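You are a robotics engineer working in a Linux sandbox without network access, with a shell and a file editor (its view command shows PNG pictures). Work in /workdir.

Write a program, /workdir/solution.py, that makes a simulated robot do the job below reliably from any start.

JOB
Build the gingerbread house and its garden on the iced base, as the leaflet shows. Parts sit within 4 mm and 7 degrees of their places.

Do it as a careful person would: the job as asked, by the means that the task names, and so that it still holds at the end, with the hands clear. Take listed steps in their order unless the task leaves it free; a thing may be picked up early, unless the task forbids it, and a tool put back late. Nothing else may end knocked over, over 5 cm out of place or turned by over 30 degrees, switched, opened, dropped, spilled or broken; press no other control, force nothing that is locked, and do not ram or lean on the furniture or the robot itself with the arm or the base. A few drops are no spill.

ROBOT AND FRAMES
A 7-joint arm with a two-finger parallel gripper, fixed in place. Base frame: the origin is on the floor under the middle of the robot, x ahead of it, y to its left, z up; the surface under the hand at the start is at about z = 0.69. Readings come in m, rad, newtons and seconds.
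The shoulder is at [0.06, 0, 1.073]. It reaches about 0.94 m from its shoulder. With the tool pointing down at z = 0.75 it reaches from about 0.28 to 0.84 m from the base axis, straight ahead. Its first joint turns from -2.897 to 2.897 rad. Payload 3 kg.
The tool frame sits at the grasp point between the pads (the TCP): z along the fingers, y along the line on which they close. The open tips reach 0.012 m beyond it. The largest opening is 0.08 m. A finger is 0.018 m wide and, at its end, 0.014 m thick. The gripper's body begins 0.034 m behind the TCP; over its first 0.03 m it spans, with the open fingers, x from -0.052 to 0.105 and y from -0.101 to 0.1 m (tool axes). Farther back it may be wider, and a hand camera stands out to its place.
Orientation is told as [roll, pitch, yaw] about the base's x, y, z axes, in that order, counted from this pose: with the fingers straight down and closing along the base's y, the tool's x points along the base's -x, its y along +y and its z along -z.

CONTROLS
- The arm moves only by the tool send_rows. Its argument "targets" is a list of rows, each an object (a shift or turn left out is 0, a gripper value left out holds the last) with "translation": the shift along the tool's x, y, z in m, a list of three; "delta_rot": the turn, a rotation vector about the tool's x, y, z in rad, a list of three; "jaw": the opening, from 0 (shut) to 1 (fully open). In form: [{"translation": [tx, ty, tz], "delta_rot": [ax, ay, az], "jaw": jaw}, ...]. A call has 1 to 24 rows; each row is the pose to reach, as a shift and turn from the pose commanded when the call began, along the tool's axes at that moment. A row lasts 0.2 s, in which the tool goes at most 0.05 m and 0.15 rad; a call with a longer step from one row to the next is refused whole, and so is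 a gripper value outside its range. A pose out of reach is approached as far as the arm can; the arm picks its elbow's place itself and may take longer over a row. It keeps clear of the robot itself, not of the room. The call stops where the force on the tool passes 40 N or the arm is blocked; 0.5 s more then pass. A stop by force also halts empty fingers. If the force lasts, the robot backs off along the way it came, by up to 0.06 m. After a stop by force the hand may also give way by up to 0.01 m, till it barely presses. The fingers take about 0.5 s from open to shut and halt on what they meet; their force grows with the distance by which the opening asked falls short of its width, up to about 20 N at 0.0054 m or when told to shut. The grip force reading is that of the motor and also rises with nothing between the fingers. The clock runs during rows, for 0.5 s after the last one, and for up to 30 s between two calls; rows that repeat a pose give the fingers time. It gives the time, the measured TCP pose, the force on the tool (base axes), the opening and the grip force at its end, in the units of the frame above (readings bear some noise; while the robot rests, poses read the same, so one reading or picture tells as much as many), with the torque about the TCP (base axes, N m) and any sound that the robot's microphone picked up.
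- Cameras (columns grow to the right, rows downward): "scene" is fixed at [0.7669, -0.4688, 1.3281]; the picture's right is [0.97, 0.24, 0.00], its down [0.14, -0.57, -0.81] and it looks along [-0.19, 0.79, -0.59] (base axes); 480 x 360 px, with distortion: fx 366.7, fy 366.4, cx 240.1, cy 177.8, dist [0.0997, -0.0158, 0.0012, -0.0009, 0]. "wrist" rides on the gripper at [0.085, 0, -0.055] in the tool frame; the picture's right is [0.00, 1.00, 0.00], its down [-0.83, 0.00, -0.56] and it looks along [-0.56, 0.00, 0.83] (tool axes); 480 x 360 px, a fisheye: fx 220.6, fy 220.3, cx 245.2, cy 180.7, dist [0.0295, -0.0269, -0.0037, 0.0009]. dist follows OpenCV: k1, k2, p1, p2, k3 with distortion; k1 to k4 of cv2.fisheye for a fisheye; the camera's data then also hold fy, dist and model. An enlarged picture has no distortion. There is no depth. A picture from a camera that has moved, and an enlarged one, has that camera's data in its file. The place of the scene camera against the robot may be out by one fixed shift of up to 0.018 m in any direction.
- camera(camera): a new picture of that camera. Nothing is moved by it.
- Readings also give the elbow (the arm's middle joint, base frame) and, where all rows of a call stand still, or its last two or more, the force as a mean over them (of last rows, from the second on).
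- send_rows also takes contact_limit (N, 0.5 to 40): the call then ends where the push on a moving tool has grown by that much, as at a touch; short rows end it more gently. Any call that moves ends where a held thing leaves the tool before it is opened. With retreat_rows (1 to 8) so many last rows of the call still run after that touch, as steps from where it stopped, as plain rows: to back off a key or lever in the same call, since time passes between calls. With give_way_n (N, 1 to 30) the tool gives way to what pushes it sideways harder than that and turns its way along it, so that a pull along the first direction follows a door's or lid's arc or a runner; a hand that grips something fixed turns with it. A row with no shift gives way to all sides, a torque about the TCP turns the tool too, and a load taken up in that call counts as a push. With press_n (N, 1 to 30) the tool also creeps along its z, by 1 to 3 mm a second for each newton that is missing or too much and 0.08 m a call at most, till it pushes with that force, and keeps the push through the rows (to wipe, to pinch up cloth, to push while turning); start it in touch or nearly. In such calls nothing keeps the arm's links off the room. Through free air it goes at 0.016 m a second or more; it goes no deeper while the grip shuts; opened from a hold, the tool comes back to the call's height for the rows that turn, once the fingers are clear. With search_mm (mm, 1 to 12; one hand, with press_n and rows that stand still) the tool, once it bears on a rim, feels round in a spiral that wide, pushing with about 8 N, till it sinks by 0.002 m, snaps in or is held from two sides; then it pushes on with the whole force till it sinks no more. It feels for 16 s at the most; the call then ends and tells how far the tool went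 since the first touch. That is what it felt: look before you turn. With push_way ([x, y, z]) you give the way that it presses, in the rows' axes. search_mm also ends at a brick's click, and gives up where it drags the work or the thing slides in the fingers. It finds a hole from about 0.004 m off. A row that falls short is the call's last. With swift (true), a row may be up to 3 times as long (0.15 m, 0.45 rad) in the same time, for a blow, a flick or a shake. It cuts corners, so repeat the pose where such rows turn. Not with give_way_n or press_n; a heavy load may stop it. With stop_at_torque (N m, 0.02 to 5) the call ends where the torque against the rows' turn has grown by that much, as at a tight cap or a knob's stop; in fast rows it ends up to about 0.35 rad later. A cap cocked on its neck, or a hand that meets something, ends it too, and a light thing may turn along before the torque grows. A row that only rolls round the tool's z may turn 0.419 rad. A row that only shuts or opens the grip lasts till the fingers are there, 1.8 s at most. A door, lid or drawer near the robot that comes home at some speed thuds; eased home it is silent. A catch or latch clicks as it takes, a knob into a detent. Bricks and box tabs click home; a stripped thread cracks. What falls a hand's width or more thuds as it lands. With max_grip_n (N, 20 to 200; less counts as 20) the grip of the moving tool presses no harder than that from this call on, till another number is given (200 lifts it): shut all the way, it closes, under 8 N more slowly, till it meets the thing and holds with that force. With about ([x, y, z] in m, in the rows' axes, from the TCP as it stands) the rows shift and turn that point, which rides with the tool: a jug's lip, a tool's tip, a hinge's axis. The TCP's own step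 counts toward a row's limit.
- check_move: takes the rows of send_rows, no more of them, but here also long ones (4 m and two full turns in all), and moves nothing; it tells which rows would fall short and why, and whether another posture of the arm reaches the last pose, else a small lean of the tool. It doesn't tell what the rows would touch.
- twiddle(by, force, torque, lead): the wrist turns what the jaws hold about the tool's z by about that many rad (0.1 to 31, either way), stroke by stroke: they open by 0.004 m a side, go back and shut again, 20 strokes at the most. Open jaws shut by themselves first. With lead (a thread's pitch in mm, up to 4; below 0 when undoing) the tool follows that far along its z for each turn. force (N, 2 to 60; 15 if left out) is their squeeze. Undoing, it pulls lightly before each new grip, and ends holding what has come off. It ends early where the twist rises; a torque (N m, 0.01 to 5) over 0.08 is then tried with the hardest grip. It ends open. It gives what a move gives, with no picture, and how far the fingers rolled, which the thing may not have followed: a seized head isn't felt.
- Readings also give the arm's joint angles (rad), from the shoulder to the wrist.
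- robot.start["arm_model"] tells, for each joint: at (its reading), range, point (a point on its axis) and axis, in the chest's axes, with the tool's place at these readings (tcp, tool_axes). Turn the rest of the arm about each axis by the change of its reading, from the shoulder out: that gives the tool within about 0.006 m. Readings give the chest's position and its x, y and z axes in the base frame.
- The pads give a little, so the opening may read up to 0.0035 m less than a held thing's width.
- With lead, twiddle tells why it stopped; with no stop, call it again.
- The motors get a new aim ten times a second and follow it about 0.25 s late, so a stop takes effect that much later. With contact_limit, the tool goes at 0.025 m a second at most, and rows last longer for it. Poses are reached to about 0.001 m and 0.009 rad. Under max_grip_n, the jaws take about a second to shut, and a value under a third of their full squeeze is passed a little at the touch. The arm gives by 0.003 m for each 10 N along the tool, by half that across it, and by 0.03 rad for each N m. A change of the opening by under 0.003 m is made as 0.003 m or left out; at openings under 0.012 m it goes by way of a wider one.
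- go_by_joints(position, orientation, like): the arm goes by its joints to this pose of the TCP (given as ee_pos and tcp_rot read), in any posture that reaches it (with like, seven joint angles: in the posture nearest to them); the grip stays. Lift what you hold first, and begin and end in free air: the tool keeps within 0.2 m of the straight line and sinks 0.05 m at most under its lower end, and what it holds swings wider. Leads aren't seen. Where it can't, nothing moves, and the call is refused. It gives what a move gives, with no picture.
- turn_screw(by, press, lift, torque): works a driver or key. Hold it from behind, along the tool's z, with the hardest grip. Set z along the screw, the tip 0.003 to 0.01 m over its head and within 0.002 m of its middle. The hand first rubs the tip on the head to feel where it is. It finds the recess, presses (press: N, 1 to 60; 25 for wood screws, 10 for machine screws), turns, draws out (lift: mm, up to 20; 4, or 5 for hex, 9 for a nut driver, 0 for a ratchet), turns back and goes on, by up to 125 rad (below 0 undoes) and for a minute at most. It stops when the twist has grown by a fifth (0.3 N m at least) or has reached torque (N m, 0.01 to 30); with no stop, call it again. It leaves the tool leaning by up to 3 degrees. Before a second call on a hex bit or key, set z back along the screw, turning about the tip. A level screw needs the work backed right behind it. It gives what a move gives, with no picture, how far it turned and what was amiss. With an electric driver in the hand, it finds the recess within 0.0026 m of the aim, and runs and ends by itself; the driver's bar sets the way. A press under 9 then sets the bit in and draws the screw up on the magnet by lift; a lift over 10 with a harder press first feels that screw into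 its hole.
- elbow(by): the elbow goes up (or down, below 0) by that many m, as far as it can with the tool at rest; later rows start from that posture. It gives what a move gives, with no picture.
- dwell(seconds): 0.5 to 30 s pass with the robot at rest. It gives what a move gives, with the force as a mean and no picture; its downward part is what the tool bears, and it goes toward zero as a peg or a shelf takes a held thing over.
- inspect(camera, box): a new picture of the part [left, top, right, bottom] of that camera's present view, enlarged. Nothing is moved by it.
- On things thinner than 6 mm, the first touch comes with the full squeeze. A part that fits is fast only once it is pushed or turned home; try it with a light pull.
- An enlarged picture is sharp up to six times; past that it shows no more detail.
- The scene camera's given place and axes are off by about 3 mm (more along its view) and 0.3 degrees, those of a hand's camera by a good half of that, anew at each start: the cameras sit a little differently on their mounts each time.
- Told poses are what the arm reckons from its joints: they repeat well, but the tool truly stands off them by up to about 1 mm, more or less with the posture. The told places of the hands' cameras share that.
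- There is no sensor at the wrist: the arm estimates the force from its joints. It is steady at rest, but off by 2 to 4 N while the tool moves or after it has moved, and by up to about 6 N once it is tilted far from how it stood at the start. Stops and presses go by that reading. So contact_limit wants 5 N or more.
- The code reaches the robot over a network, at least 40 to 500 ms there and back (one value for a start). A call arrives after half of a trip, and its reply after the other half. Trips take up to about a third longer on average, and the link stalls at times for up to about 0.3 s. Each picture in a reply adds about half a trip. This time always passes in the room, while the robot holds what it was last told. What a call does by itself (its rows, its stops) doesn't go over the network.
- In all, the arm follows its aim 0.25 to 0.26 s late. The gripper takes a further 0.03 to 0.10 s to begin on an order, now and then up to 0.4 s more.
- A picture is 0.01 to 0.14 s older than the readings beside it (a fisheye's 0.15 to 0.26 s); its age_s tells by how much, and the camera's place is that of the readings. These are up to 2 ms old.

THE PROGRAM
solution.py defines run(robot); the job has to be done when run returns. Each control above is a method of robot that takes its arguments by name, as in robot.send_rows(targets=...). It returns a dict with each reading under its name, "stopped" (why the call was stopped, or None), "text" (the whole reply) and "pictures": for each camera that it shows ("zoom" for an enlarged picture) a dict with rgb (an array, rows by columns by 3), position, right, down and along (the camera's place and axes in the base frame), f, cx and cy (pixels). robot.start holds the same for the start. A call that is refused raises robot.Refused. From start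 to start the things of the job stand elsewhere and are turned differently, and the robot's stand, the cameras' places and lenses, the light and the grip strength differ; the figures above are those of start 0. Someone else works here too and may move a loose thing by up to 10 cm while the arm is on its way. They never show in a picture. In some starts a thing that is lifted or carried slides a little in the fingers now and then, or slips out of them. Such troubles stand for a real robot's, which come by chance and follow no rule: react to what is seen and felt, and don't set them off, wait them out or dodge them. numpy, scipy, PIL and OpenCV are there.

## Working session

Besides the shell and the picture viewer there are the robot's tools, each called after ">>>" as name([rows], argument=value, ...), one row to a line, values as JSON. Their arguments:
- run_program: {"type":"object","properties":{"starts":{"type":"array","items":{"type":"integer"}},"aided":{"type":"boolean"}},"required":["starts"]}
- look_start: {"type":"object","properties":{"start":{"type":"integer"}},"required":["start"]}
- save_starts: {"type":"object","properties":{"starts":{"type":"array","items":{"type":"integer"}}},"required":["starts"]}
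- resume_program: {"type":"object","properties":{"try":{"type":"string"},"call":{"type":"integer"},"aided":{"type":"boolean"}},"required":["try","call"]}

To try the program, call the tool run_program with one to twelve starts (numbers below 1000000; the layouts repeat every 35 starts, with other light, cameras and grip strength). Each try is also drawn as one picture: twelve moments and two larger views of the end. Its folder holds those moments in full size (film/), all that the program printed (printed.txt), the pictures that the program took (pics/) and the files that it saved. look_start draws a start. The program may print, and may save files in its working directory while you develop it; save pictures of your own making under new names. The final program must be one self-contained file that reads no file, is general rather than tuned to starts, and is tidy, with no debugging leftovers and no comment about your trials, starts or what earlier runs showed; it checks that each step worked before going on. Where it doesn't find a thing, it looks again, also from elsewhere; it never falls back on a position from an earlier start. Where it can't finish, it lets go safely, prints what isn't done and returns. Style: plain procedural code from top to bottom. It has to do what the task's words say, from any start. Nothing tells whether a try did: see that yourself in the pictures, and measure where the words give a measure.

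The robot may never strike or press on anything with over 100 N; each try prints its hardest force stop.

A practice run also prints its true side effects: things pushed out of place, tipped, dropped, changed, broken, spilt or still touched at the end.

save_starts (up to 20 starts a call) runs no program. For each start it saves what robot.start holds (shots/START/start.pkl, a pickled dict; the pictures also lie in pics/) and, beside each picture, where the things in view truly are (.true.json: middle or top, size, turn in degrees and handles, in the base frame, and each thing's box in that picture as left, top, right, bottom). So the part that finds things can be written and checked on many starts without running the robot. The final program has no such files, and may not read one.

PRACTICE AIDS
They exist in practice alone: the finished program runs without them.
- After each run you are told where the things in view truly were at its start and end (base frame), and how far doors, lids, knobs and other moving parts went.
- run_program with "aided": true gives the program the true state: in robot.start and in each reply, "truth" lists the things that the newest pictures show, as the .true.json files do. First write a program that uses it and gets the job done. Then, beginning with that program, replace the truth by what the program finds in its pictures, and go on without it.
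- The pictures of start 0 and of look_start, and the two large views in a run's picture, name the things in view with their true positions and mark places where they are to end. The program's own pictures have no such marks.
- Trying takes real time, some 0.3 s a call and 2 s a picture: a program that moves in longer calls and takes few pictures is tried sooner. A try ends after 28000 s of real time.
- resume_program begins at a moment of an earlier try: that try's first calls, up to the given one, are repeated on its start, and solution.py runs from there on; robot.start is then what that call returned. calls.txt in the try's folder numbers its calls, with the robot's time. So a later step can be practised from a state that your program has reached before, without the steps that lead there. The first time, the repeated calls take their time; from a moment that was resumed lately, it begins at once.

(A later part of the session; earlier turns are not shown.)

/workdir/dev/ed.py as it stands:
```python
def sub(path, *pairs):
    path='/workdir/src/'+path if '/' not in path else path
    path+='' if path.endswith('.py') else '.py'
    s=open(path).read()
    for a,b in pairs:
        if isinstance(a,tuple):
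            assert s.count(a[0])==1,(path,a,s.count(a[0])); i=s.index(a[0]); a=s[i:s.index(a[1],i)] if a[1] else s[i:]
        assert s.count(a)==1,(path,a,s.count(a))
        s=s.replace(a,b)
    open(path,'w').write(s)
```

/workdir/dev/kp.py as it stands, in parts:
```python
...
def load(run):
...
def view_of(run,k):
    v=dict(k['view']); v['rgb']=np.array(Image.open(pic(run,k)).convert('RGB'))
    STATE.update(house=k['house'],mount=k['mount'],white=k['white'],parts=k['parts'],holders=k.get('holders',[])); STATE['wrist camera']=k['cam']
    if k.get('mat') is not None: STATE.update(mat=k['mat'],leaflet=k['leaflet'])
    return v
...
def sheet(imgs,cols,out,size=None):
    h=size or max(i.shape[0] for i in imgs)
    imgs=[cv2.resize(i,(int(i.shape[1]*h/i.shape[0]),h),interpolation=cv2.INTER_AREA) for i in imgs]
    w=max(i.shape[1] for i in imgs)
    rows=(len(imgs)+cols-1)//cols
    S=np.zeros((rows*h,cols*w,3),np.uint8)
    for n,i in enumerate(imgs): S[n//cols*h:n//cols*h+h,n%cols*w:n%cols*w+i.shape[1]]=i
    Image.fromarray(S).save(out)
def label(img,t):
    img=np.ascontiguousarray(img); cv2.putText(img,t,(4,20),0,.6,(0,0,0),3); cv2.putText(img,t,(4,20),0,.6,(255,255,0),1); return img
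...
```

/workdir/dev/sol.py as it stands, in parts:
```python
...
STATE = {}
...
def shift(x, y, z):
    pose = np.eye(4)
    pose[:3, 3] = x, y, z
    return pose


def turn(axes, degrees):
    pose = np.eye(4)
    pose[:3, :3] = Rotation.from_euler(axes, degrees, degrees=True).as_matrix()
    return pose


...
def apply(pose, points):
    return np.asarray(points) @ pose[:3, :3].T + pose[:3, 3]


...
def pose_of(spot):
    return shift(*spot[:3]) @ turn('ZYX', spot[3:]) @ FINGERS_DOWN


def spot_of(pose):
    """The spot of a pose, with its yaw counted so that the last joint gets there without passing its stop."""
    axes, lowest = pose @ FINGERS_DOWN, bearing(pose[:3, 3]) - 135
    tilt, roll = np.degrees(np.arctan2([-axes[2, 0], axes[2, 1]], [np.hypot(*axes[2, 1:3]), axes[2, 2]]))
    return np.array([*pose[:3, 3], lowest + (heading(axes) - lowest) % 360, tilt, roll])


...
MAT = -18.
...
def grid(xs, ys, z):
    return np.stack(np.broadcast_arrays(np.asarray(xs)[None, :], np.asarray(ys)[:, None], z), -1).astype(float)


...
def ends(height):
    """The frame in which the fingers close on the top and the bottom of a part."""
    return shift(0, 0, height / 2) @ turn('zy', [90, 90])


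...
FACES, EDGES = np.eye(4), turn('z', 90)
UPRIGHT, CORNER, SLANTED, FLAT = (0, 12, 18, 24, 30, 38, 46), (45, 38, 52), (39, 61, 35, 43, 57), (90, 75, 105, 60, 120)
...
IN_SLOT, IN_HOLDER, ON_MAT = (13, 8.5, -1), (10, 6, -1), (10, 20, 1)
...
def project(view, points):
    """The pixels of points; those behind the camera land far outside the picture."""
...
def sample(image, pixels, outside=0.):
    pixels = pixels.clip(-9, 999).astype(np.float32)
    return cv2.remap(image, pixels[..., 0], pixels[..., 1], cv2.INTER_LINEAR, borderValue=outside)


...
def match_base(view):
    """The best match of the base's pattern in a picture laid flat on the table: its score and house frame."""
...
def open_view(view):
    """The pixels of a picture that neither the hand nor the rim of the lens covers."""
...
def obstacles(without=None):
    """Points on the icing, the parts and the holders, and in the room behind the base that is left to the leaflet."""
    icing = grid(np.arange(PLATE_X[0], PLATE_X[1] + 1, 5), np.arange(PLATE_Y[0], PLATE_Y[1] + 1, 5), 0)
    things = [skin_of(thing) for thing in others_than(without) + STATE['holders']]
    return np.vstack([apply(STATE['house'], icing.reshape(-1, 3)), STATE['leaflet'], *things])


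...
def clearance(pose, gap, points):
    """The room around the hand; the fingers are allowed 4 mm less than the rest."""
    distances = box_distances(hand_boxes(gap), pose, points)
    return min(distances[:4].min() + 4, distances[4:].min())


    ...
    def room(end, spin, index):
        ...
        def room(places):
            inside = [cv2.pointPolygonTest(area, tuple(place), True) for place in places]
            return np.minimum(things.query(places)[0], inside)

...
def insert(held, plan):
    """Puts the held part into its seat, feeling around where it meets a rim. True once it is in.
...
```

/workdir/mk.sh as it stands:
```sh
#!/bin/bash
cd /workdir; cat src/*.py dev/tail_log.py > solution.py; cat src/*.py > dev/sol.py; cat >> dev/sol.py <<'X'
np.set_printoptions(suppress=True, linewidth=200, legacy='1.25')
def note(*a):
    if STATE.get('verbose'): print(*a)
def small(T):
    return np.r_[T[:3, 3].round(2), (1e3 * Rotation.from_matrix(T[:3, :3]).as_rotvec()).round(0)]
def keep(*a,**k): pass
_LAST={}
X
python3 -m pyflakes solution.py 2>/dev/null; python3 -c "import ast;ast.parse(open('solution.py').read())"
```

```bash
cd /workdir; cat > dev/t35.py <<'X'
import sys; sys.path.insert(0,'/workdir/dev')
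from kp import *
run='020_start75'
for k in load(run):
    if 320<k['call']<345 and k['label']=='look':
        v=view_of(run,k); s=spot_of(inv(k['house'])@v['tool']); print(k['call'],s.round(),clearance(v['tool'],80,obstacles()))
X
python3 dev/t35.py; python3 - <<'X'
from PIL import Image
import glob
fs=sorted(glob.glob('/workdir/runs/020_start75/film/*')); print([f.split('/')[-1] for f in fs])
a=Image.open('/workdir/runs/020_start75/pics/000_scene.png').convert('RGB'); b=Image.open(fs[5]).convert('RGB').resize(a.size)
S=Image.new('RGB',(960,360)); S.paste(a,(0,0)); S.paste(b,(480,0)); S.save('/tmp/a.png')
X
```

```text
['00_0s.png', '01_37s.png', '02_100s.png', '03_127s.png', '04_183s.png', '05_242s.png', '06_324s.png', '07_454s.png', '08_663s.png', '09_781s.png', '10_879s.png', '11_948s.png']Traceback (most recent call last):
  File "/workdir/dev/t35.py", line 6, in <module>
    v=view_of(run,k); s=spot_of(inv(k['house'])@v['tool']); print(k['call'],s.round(),clearance(v['tool'],80,obstacles()))
  File "/workdir/dev/kp.py", line 23, in view_of
    v=dict(k['view']); v['rgb']=np.array(Image.open(pic(run,k)).convert('RGB'))
                                                    ~~~^^^^^^^
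  File "/workdir/dev/kp.py", line 21, in pic
    c=list(_M[run]); return _M[run][c[c.index(k['call'])-k.get('back',0)]]
                                      ~~~~~~~^^^^^^^^^^^
ValueError: 331 is not in list
```

View /tmp/a.png

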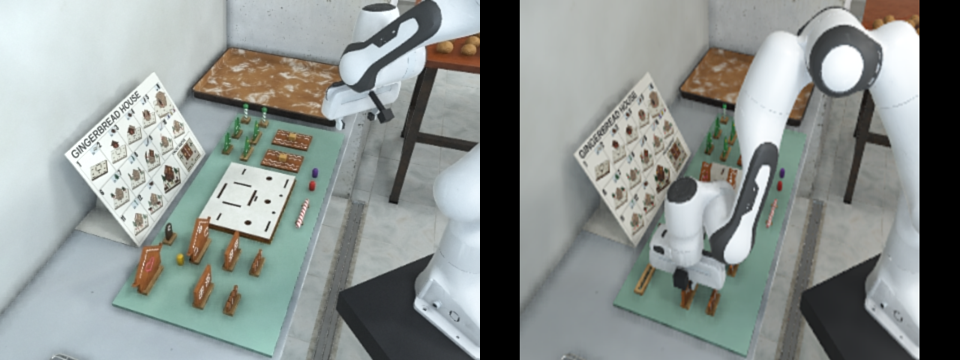

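```bash
cd /workdir; cat > dev/t36.py <<'X'
import sys; sys.path.insert(0,'/workdir/dev')
from kp import *
ims=[]
for run in sys.argv[1:]:
    k=load(run)[0]; view_of(run,k)
    j=json.load(open(f'/workdir/runs/{run}/pics/000_scene.json')); j['rgb']=np.array(Image.open(f'/workdir/runs/{run}/pics/000_scene.png').convert('RGB'))
    pose=shift(*1000*np.array(j['position'])); pose[:3,:3]=np.array([j['right'],j['down'],j['along']]).T
    v=dict(j,pose=pose,camera='scene')
    g=grid(np.arange(-750,750,3.5),np.arange(500,-350,-3.5),MAT)
    im=sample(v['rgb'],project(v,apply(k['house'],g)))
    for y in (138,235,335): im[int((500-y)/3.5),::3]=(255,0,0)
    for x in (-410,410,510): im[::3,int((x+750)/3.5)]=(255,0,0)
    ims.append(label(im,run[-2:]))
sheet(ims,3,'/tmp/a.png')
X
python3 dev/t36.py 020_start75 020_start74 020_start79 020_start73 020_start78 019_start54 020_start71 019_start46 020_start87
```

```text
(no output)
```

View /tmp/a.png

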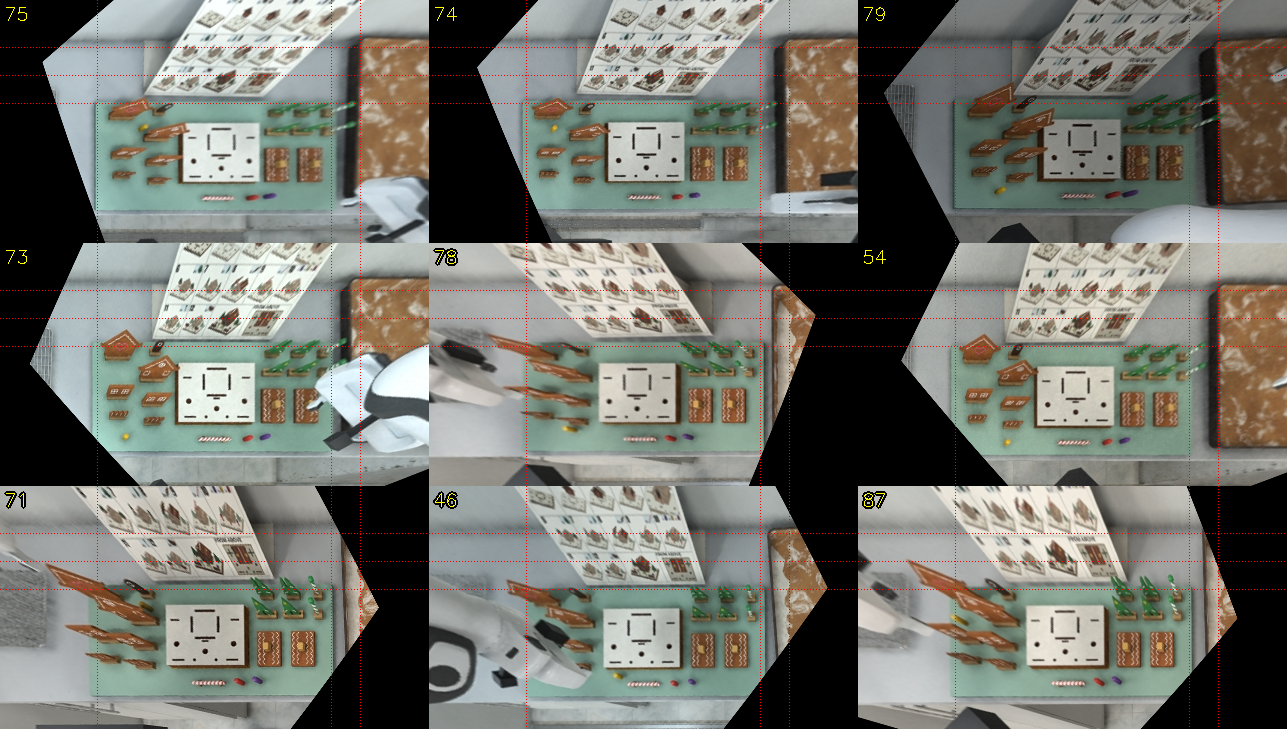

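```bash
cd /workdir; cat > dev/t37.py <<'X'
import sys; sys.path.insert(0,'/workdir/dev')
from kp import *
def scene(run):
    k=load(run)[0]; view_of(run,k)
    j=json.load(open(f'/workdir/runs/{run}/pics/000_scene.json')); j['rgb']=np.array(Image.open(f'/workdir/runs/{run}/pics/000_scene.png').convert('RGB'))
    pose=shift(*1000*np.array(j['position'])); pose[:3,:3]=np.array([j['right'],j['down'],j['along']]).T
    v=dict(j,pose=pose,camera='scene',gap=80,tool=shift(0,0,5000)); s,h=match_base(v); return v,h
v,H=scene('020_start75')
px=np.array([(138,245),(205,153),(157,73),(66,152)])
def corners(p): return apply(shift(p[0],p[1],MAT)@turn('x',p[2]),[(-p[3],0,0),(p[3],0,0),(p[3],p[4],0),(-p[3],p[4],0)])
r=least_squares(lambda p:(project(v,apply(H,corners(p)))-px).ravel(),[0,160,60,200,280]); print(r.x.round(1),r.fun.round(1))
ims=[]
for run in sys.argv[1:]:
    v,H=scene(run); im=v['rgb'].copy(); cv2.polylines(im,[project(v,apply(H,corners(r.x))).astype(np.int32)],True,(255,0,0),1); ims.append(im)
sheet(ims,4,'/tmp/a.png',240)
X
python3 dev/t37.py 020_start74 020_start79 020_start73 020_start78 019_start54 020_start71 019_start46 020_start87
```

```text
[-42.  174.3  61.7 209.1 294. ] [ 1.1  0.9 -1.4 -1.1 -2.6 -2.5  2.   1.9]
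```

View /tmp/a.png

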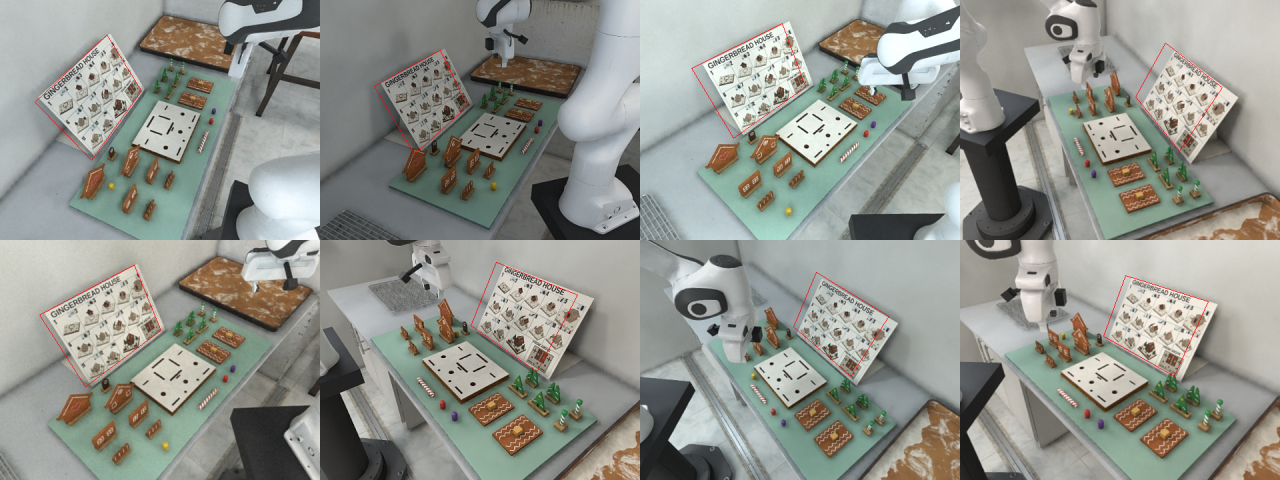

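```bash
cd /workdir; cat > dev/t38.py <<'X'
import sys; sys.path.insert(0,'/workdir/dev')
from kp import *
from scipy.optimize import minimize
ims=[]
for run in sys.argv[1:]:
    ks=[k for k in load(run) if k['label']=='survey'][:12]; vs=[view_of(run,k) for k in ks]; H=STATE['house']
    def flat(v,p,g): 
        px=project(v,apply(H@shift(0,p[0],MAT)@turn('x',p[1]),g)); return sample(v['rgb'].astype(np.float32),px),sample(open_view(v).astype(np.float32),px)>.99
    g=grid(np.arange(-150,150,2.),np.arange(10,250,2.),0)
    def cost(p):
        fs=[flat(v,p,g) for v in vs]; ds=[(cv2.GaussianBlur(f.mean(2),(0,0),1.5)-cv2.GaussianBlur(f.mean(2),(0,0),6))*cv2.erode(m.astype(np.uint8),np.ones((15,15))) for f,m in fs]
        return -(sum(ds)**2).sum()/sum(d**2 for d in ds).sum()
    best=min(((cost((y,a)),y,a) for y in range(150,190,8) for a in range(52,72,3)))
    r=minimize(cost,best[1:],method='Nelder-Mead',options=dict(xatol=.3,fatol=.01)); print(run,r.x.round(1),round(r.fun,2))
    G=grid(np.arange(-300,300,2.),np.arange(330,-30,-2.),0); fs=[flat(v,r.x,G) for v in vs]
    im=(sum(f*m[...,None] for f,m in fs)/(sum(m for f,m in fs)[...,None]+1e-6)).astype(np.uint8); im[165,::2]=(255,0,0); im[::2,[25,150,275]]=(255,0,0); ims.append(im)
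sheet(ims,4,'/tmp/a.png')
X
python3 dev/t38.py 020_start75 020_start79 020_start73 020_start78 019_start54 020_start71 019_start46 020_start87
```

```text
020_start75 [177.   60.5] -5.12
020_start79 [172.5  59.8] -5.2
020_start73 [167.5  59.1] -5.11
020_start78 [177.   60.1] -5.1
019_start54 [171.7  60. ] -5.19
020_start71 [176.9  60.2] -5.04
019_start46 [167.   58.9] -5.2
020_start87 [177.5  60.1] -5.1
```

View /tmp/a.png

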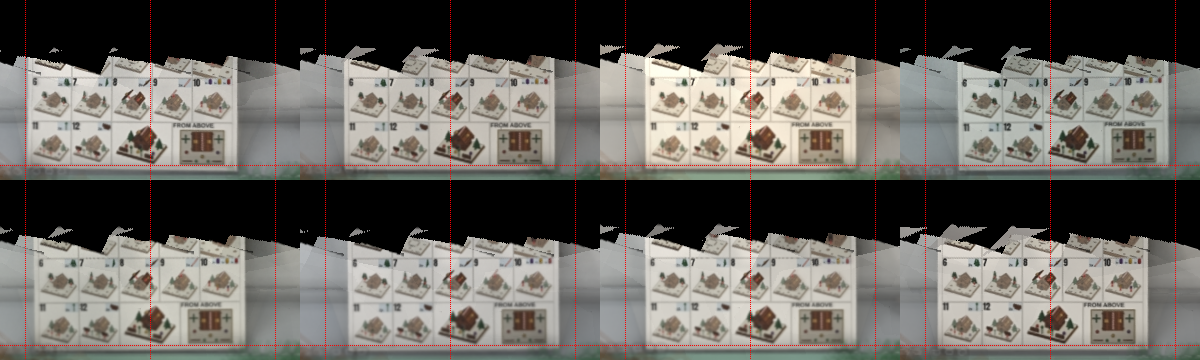

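```bash
cd /workdir/dev; cat > e7.py <<'X'
from ed import sub
sub('b_model',
(("    'tree foot': [(6, FACES, (42, 45, 48)", "    'roof panel': [(22"),
'''    'tree foot': [(6, FACES, (42, 45, 48), (0, 5, -5), UPRIGHT), (52, EDGES, (15,), (), (61, 57) + FLAT[:3]),
                  (52, EDGES, (18.3,), (), (39, 43, 35)), (67, ends(67), (0,), (), FLAT)],
    'tree top': [(6, FACES, (57, 60, 63), (0,), UPRIGHT), (52, EDGES, (2,), (), (61, 57) + FLAT[:3]),
                 (52, EDGES, (5.3,), (), (39, 43, 35)), (74, ends(74), (0,), (), FLAT)],
'''),
("IN_SLOT, IN_HOLDER, ON_MAT = (13, 8.5, -1), (10, 6, -1), (10, 20, 1)", "IN_SLOT, IN_HOLDER, ON_MAT = (13, 8.5, -1), (10, 6, 2), (10, 20, 1)"),
("'tree top': (54, 23, 13)", "'tree top': (54, 23, 16)"),
)
sub('f_plan',
('''    """Points on the icing, the parts and the holders, and in the room behind the base that is left to the leaflet."""''',
 '''    """Points on the icing, the parts and the holders, and on the bounds of the working room."""'''),
("STATE['leaflet'], *things])", "apply(STATE['house'], bounds()), *things])"),
('''def obstacles(without=None):''','''@cache
def bounds():
    """Points in the house frame on the leaflet's board, on the wall behind it and beyond both ends of the mat."""
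    board = apply(shift(0, 168, MAT) @ turn('x', 60), grid(np.arange(-255, 256, 10), np.arange(0, 301, 10), 0))
    wall = apply(shift(0, 335, MAT) @ turn('x', 90), grid(np.arange(-600, 601, 20), np.arange(0, 401, 20), 0))
    rims = grid([-465, 465], np.arange(-220, 335, 10), MAT + 30)
    return np.vstack([points.reshape(-1, 3) for points in (board, wall, rims)])


def obstacles(without=None):'''),
("        return clearance(pose_of(spot), gap, points) >= 14\n", "        return all(clearance(pose_of(spot), jaws, points) >= 14 for jaws in (gap, 0))\n"),
)
sub('g_job',
('''    board = grid(np.arange(-160, 161, 10), np.arange(0, 290, 10), 0).reshape(-1, 3)
    STATE['leaflet'] = apply(STATE['house'] @ shift(0, 135, MAT) @ turn('x', 72), board)
''',''))
X
python3 e7.py; cd ..; ./mk.sh; cd dev; cat t8.py | head -20; timeout 560 python3 t8.py 2>&1 | tail -25 | cut -c1-200
```

```text
from kit import *
import sys,time,sol
sol.reachable=lambda *a:True
for s in map(int,sys.argv[1:]):
    H=STATE['house']=true_house(s);STATE['aim']=pose_of([450,100,950,0,0,0])
    STATE['parts']=[dict(kind=k,pose=kit_pose(H,x,y),place=None,fallen=False,pink=.4*(x==0)) for k,x,y in KIT+[('yellow gumdrop',103,-254+20)]]
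    STATE['parts'][-1]['pose']=kit_pose(H,60,-285)
    STATE['holders']=[{'kind':p['kind']+' holder','for':p['kind'],'pose':p['pose']} for p in STATE['parts'] if p['kind']+' holder' in SHAPES]
    board = grid(np.arange(-160, 161, 10), np.arange(0, 290, 10), 0).reshape(-1, 3)
    STATE['leaflet'] = apply(STATE['house'] @ shift(0, 135, MAT) @ turn('x', 72), board)
    for name,kind,place in STEPS:
        t0=time.time();part=choose(name,kind,place);log=[]
        sol.note=lambda *a:log.append(a)
        pl=workable_plan(part,place)
        if pl is None: print(s,name,'NO PLAN');
        else:
            A,B=spot_of(pl['source']@pl['grasp']),spot_of(pl['pose']@pl['spin']@pl['grasp'])
            print(s,f'{name:17}',pl['width'],pl['grasp'][:3,3].round(),'tilt',round(A[4]),round(B[4]),'tw',round(A[3]-bearing(A)),round(B[3]-bearing(B)),'yawH',round(B[3]-heading(H)),'post',np.round(posture(A)),np.round(posture(B)),round(pl['cost'],1),np.round(pl['room'],1),pl['place'] is not None,round(time.time()-t0,1))
            STATE['aim']=pose_of(B)
        part['pose']=H@place;part['place']=place
```

```bash
cd /workdir; ls; wc -l src/*.py; cat mk.sh; ls runs | tail -30
```

```text
dev
lay.py
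mk.sh
mkdrop.sh
mont.py
pics
runs
shots
solution.py
src
start0
   80 src/a_core.py
  193 src/b_model.py
  155 src/c_arm.py
  165 src/d_base.py
  250 src/e_find.py
  277 src/f_plan.py
  389 src/g_job.py
 1509 total
#!/bin/bash
cd /workdir; cat src/*.py dev/tail_log.py > solution.py; cat src/*.py > dev/sol.py; cat >> dev/sol.py <<'X'
np.set_printoptions(suppress=True, linewidth=200, legacy='1.25')
def note(*a):
    if STATE.get('verbose'): print(*a)
def small(T):
    return np.r_[T[:3, 3].round(2), (1e3 * Rotation.from_matrix(T[:3, :3]).as_rotvec()).round(0)]
def keep(*a,**k): pass
_LAST={}
X
python3 -m pyflakes solution.py 2>/dev/null; python3 -c "import ast;ast.parse(open('solution.py').read())"
017_start42
017_start45
017_start47
017_start52
017_start53
018_start0
019_start36
019_start39
019_start42
019_start43
019_start44
019_start46
019_start48
019_start49
019_start50
019_start51
019_start53
019_start54
020_start70
020_start71
020_start72
020_start73
020_start74
020_start75
020_start76
020_start77
020_start78
020_start79
020_start80
020_start87
```

```bash
cd /workdir; cat src/a_core.py src/b_model.py
```

```text
"""Builds the gingerbread house and its garden on the iced base, in the leaflet's order.

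Lengths are in mm, angles in degrees. A pose is a 4 x 4 matrix in the robot's base frame. A spot is a pose of the
tool, written as (x, y, z, yaw, tilt, roll). The house frame lies on the icing in the middle of the house, with x to
the right and y to the back.
"""
from functools import cache
from heapq import heapify, heappop, heappush
from itertools import islice, product

import cv2
import numpy as np
from numpy.lib.stride_tricks import sliding_window_view
from numpy.linalg import inv, norm
from scipy.ndimage import map_coordinates
from scipy.optimize import least_squares
from scipy.spatial import KDTree
from scipy.spatial.transform import Rotation

STATE = {}


# ---------------------------------------------------------------- poses

def shift(x, y, z):
    pose = np.eye(4)
    pose[:3, 3] = x, y, z
    return pose


def turn(axes, degrees):
    pose = np.eye(4)
    pose[:3, :3] = Rotation.from_euler(axes, degrees, degrees=True).as_matrix()
    return pose


def nudge(motion):
    """The pose of a small motion, given as a shift in mm and a turn in mrad."""
    pose = shift(*motion[:3])
    pose[:3, :3] = Rotation.from_rotvec(np.asarray(motion[3:6]) / 1000).as_matrix()
    return pose


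def apply(pose, points):
    return np.asarray(points) @ pose[:3, :3].T + pose[:3, 3]


def angle_between(one, other):
    return np.degrees(Rotation.from_matrix(one[:3, :3].T @ other[:3, :3]).magnitude())


def heading(pose):
    return np.degrees(np.arctan2(pose[1, 0], pose[0, 0]))


FINGERS_DOWN = turn('y', 180)
SHOULDER = np.array([60., 0., 1073.])


def bearing(position):
    return np.degrees(np.arctan2(position[1] - SHOULDER[1], position[0] - SHOULDER[0]))


def pose_of(spot):
    return shift(*spot[:3]) @ turn('ZYX', spot[3:]) @ FINGERS_DOWN


def spot_of(pose):
    """The spot of a pose, with its yaw counted so that the last joint gets there without passing its stop."""
    axes, lowest = pose @ FINGERS_DOWN, bearing(pose[:3, 3]) - 135
    tilt, roll = np.degrees(np.arctan2([-axes[2, 0], axes[2, 1]], [np.hypot(*axes[2, 1:3]), axes[2, 2]]))
    return np.array([*pose[:3, 3], lowest + (heading(axes) - lowest) % 360, tilt, roll])


def moved(spot, offset):
    return spot + np.r_[offset, 0, 0, 0]


def at_height(spot, z):
    return np.r_[spot[:2], z, spot[3:]]


# ---------------------------------------------------------------- the kit and the hand

ICING_HEIGHT = 720.
MAT = -18.
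PLATE_X, PLATE_Y = (-130, 130), (-135, 65)
SLOTS = [(0, 45, 68.1, 8.2), (0, -45, 68.1, 8.2), (-44, 0, 8.2, 54.1), (44, 0, 8.2, 54.1), (0, -55.5, 22.2, 6.2),
         (-100, 15, 28.2, 6.2), (100, 15, 28.2, 6.2), (-90, -118, 40.2, 6.2), (90, -118, 40.2, 6.2)]
HOLES = [(-36, -118, 10.4), (36, -118, 10.4), (-95, -65, 18.7), (0, -90, 18.7), (95, -65, 18.7)]


def grid(xs, ys, z):
    return np.stack(np.broadcast_arrays(np.asarray(xs)[None, :], np.asarray(ys)[:, None], z), -1).astype(float)


def shape(half, thickness=None, plane=np.eye(4)):
    """A flat piece of some thickness, or else a round one, from the right half of its outline in the x-z plane.

    It has faces, points all over it, points on its edges with the ways along them, and points within and just
    around its outline.
    """
    outline = np.array(half + [(-x, z) for x, z in half[::-1] if x], np.float32)
    reach = np.abs(outline).max() + 9
    flat = grid(np.arange(-reach, reach, 3), np.arange(-reach, reach, 3), 0).reshape(-1, 3)[:, [0, 2, 1]]
    depth = np.array([cv2.pointPolygonTest(outline, (x, z), True) for x, _, z in flat])
    if thickness:
        loops = [np.insert(outline, 1, y, axis=1) for y in (-thickness / 2, thickness / 2)]
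        sides = [flat[depth > 0] + [0, y, 0] for y in (-thickness / 2, thickness / 2)]
    else:
        around = np.arange(24) * np.pi / 12
        loops, sides = [np.c_[r * np.cos(around), r * np.sin(around), z + 0 * around] for r, z in half], []
    faces = [loops[0], loops[-1]] + [np.array([one[i - 1], one[i], other[i], other[i - 1]])
                                     for one, other in zip(loops, loops[1:]) for i in range(len(one))]
    lines = [np.linspace(face[i - 1], face[i], 2 * int(norm(face[i] - face[i - 1]) / 1.5) + 3)
             for face in faces for i in range(len(face))]
    edges = np.vstack([np.c_[line[1::2], line[2::2] - line[1::2]] for line in lines])
    edges, skin = [points[np.unique((points[:, :3] / cell).round(), axis=0, return_index=True)[1]]
                   for points, cell in ((edges, .7), (np.vstack([*faces, edges[:, :3], *sides]), 2))]
    return {'faces': [apply(plane, face) for face in faces], 'skin': apply(plane, skin),
            'edges': apply(plane, edges[:, :3]), 'along': edges[:, 3:] @ plane[:3, :3].T,
            'within': apply(plane, flat[depth > 1]), 'around': apply(plane, flat[(-8 < depth) & (depth < -2.5)])}


def joined(main, extra):
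    """A shape of two pieces, which is recognised by the main one."""
    return dict(main, faces=main['faces'] + extra['faces'], skin=np.vstack([main['skin'], extra['skin']]))


GUMDROP = [(8.1, 0), (8.8, 1), (8.8, 22), (6.5, 27.5), (3, 29.2)]
SHAPES = {
    'gable': shape([(33.5, 0), (33.5, 13), (47.5, 13), (47.5, 50), (62, 57), (66.7, 61.5), (63.7, 64.7), (58, 60.5),
                    (0, 118.5)], 7),
    'wall': shape([(26.5, 0), (26.5, 13), (39.4, 13), (39.4, 67.6)], 7.2),
    'door': shape([(10.9, 0), (10.9, 13), (14, 13), (14, 44), (12.1, 51), (7, 56.1), (0, 58)], 6),
    'fence': shape([(19.8, 0), (19.8, 13), (30, 13), (30, 35.5), (22.5, 43), (15, 35.5), (7.5, 43), (0, 35.5)], 6),
    'tree foot': shape([(13.9, 0), (13.9, 13), (26, 13), (26, 17), (18.3, 34.5), (21.5, 35.3), (13.3, 53), (15.4, 54),
                        (9, 67), (3.6, 67), (3.6, 39)], 6),
    'tree top': shape([(3.6, 26), (3.6, 2), (5.4, 0), (25.8, 0), (25.8, 4), (18.3, 21.5), (21.4, 22.3), (13.2, 39.5),
                       (15.4, 41), (0, 74)], 6),
    'roof panel': joined(shape([(39.5, -58.5), (39.5, 58.5)], 7.2, shift(0, 0, 4) @ turn('x', 90)),
                         shape([(8, 8), (8, 24)], 22)),
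    'ridge stick': shape([(5.8, -54), (5.8, 54)], None, shift(0, 0, 8) @ turn('zy', [90, 90])),
    'post': joined(shape([(5, 54), (7.5, 57), (7.5, 67), (5, 70)]), shape([(4.75, 0), (4.75, 54)])),
    'red gumdrop': shape(GUMDROP),
    'yellow gumdrop': shape(GUMDROP),
    'purple gumdrop': shape(GUMDROP),
}
KINDS = list(SHAPES)
GUMDROPS = ['red gumdrop', 'yellow gumdrop', 'purple gumdrop']
ROUND = GUMDROPS + ['post']
HOLDERS = {'gable': 42, 'wall': 35, 'door': 19, 'fence': 28, 'tree foot': 22, 'tree top': 34, 'post': 14}
for held_kind, half_length in HOLDERS.items():
    SHAPES[held_kind + ' holder'] = shape([(half_length, 0), (half_length, 10)], 26)

# Ranges of log(red / green), log(blue / green) and log(brightness), all against the icing.
COLOURS = {
    'gingerbread': ((.31, .85), (-1.3, -.19), (-2, .4)),
    'chocolate': ((.04, .38), (-.26, .1), (-2.6, -.45)),
    'green': ((-2, -.39), (-1.2, -.22), (-2, .4)),
    'red': ((.6, 3), (-.22, .25), (-2, .5)),
    'yellow': ((-.08, .42), (-3, -.62), (-1.8, .6)),
    'purple': ((.08, 1), (.3, 2), (-2, .4)),
    'pink': ((.45, 3), (-.3, .6), (-2, .6)),
    'pale red': ((.18, 3), (-.13, .25), (-.9, .6)),
    'mat': ((-.36, -.12), (-.2, .06), (-1, .3)),
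}
COLOUR_OF = {'gable': 'gingerbread', 'wall': 'gingerbread', 'fence': 'gingerbread', 'roof panel': 'gingerbread',
             'door': 'chocolate', 'tree foot': 'green', 'tree top': 'green', 'post': 'green', 'ridge stick': 'pale red',
             'red gumdrop': 'red', 'yellow gumdrop': 'yellow', 'purple gumdrop': 'purple', 'mat': 'mat'}

# The leaflet's steps: each part, its kind and its place in the house frame.
STEPS = [
    ('heart gable', 'gable', shift(0, 45, -13)),
    ('window gable', 'gable', shift(0, -45, -13)),
    ('left wall', 'wall', shift(-44, 0, -13) @ turn('z', 90)),
    ('right wall', 'wall', shift(44, 0, -13) @ turn('z', 90)),
    ('door', 'door', shift(0, -55.5, -13)),
    ('left tree foot', 'tree foot', shift(-100, 15, -13)),
    ('right tree foot', 'tree foot', shift(100, 15, -13)),
    ('left tree top', 'tree top', shift(-100, 15, 0) @ turn('z', 90)),
    ('right tree top', 'tree top', shift(100, 15, 0) @ turn('z', 90)),
    ('left roof panel', 'roof panel', shift(0, 0, 106) @ turn('y', -45) @ shift(-42, 0, 0)),
    ('right roof panel', 'roof panel', shift(0, 0, 106) @ turn('y', 45) @ shift(42, 0, 0)),
    ('ridge stick', 'ridge stick', shift(0, 0, 103.7) @ turn('z', 90)),
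    ('red gumdrop', 'red gumdrop', shift(-95, -65, -13)),
    ('yellow gumdrop', 'yellow gumdrop', shift(0, -90, -13)),
    ('purple gumdrop', 'purple gumdrop', shift(95, -65, -13)),
    ('left post', 'post', shift(-36, -118, -13)),
    ('right post', 'post', shift(36, -118, -13)),
    ('left fence', 'fence', shift(-90, -118, -13)),
    ('right fence', 'fence', shift(90, -118, -13)),
]


def ends(height):
    """The frame in which the fingers close on the top and the bottom of a part."""
    return shift(0, 0, height / 2) @ turn('zy', [90, 90])


# The ways to hold a kind, the best ones first: the width between the pads, the frame in which the fingers close along
# y, the heights of the grasp point in that frame, its offsets toward the side that the hand leans to, and the tilts of
# the hand. Without offsets, the fingers reach as deep as they can when the part is lying down.
FACES, EDGES = np.eye(4), turn('z', 90)
UPRIGHT, CORNER, SLANTED, FLAT = (0, 12, 18, 24, 30, 38, 46), (45, 38, 52), (39, 61, 35, 43, 57), (90, 75, 105, 60, 120)
GRIPS = {
    'gable': [(8, FACES, (92, 96, 100), (0,), UPRIGHT)],
    'wall': [(8, FACES, (54, 57, 60), (0, 8, -8), UPRIGHT), (8, FACES, (54,), (26,), CORNER),
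             (68, ends(67.6), (14,), (), SLANTED), (68, ends(67.6), (0,), (), FLAT)],
    'door': [(28, EDGES, (31, 34, 38), (9, 11), UPRIGHT), (6, FACES, (46,), (9,), CORNER),
             (28, EDGES, (38, 29, 20), (), SLANTED + FLAT), (58, ends(58), (0,), (), FLAT)],
    'fence': [(6, FACES, (31, 34), (0, 8, -8), UPRIGHT), (6, FACES, (32,), (22,), CORNER),
              (60, EDGES, (30, 32), (), SLANTED + FLAT), (43, ends(43), (0,), (), FLAT)],
    'tree foot': [(6, FACES, (42, 45, 48), (0, 5, -5), UPRIGHT), (52, EDGES, (15,), (), (61, 57) + FLAT[:3]),
                  (52, EDGES, (18.3,), (), (39, 43, 35)), (67, ends(67), (0,), (), FLAT)],
    'tree top': [(6, FACES, (57, 60, 63), (0,), UPRIGHT), (52, EDGES, (2,), (), (61, 57) + FLAT[:3]),
                 (52, EDGES, (5.3,), (), (39, 43, 35)), (74, ends(74), (0,), (), FLAT)],
    'roof panel': [(22, FACES, (22.5, 26), (0,), (0, 15)), (16, EDGES, (24,), (0,), (0, 15, 30))],
    'ridge stick': [(12, FACES, (14.5, 16), (0, 12, -12), (0,)), (12, FACES, (16, 18), (0, 24, 40), (0, 20))],
    'post': [(10, FACES, (42,), (0, 3), UPRIGHT), (15, FACES, (60, 63, 66), (0, 3, 6), UPRIGHT)],
    'gumdrop': [(17, FACES, (22, 24, 27), (0, 4), UPRIGHT), (17, FACES, (25, 29), (), SLANTED),
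                (17, FACES, (12,), (), FLAT), (17, FACES, (0,), (), (141, 135, 119)), (29, ends(29), (0,), (), FLAT)],
}
# How a kind is put in, as heights above its seat: where it may first meet something, below which it is caught, and
# where it is let go.
IN_SLOT, IN_HOLDER, ON_MAT = (13, 8.5, -1), (10, 6, 2), (10, 20, 1)
SEATING = {'gable': IN_SLOT, 'wall': IN_SLOT, 'door': IN_SLOT, 'fence': IN_SLOT, 'tree foot': IN_SLOT,
           'tree top': (54, 23, 16), 'roof panel': (8, 25, 0), 'ridge stick': (8, 25, 4), 'post': IN_SLOT,
           'gumdrop': (13, 10, 7)}
for sweet in GUMDROPS:
    GRIPS[sweet], SEATING[sweet] = GRIPS['gumdrop'], SEATING['gumdrop']
# The offsets, along and across a slot, at which a part that meets the rim is tried again.
FEELING = sorted(((1.1 * (i + j % 2 / 2), j) for i, j in product(range(-3, 3), range(-2, 3))), key=norm)[:19]
BACK_OFF = 35
# Free places near the rim of the icing, where a gumdrop that was picked up lying can be stood up for a new grip.
LEDGES = [(-112, -95), (112, -95), (0, -120)]


@cache
def hand_boxes(gap):
    """The hand as boxes (x, y, z from; x, y, z to) in the tool's frame; the first four are the fingers."""
    fingers = [(-9, gap / 2, -20, 9, gap / 2 + 15, 12), (-10.5, gap / 2 + 3, -34, 10.5, gap / 2 + 26, -12)]
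    fingers += [(x0, -y1, z0, x1, -y0, z1) for x0, y0, z0, x1, y1, z1 in fingers]
    return np.array(fingers + [(-18.5, -101, -50, 18.5, 101, -34), (-23, -101, -75, 23, 101, -50),
                               (-30, -101, -112, 30, 101, -75), (-52, -17, -83, -20, 17, -46),
                               (76, -14, -84, 111, 14, -50), (20, -10, -98, 90, 10, -70),
                               (-50, -50, -260, 50, 50, -112)], float)


def box_corners(box):
    return np.array([(x, y, z) for x in box[0::3] for y in box[1::3] for z in box[2::3]])


def faces_of(thing):
    return [apply(thing['pose'], face) for face in SHAPES[thing['kind']]['faces']]


def skin_of(thing):
    return apply(thing['pose'], SHAPES[thing['kind']]['skin'])


def box_around(thing, margin=5):
    body = SHAPES[thing['kind']]['skin']
    return apply(thing['pose'], box_corners(np.r_[body.min(0) - margin, body.max(0) + margin]))


def astray(part, pose):
    """How far a part's surface is from where it would be in another pose."""
    return KDTree(skin_of(dict(part, pose=pose))).query(skin_of(part))[0].max()


def others_than(part):
    return [other for other in STATE['parts'] if other is not part]
```

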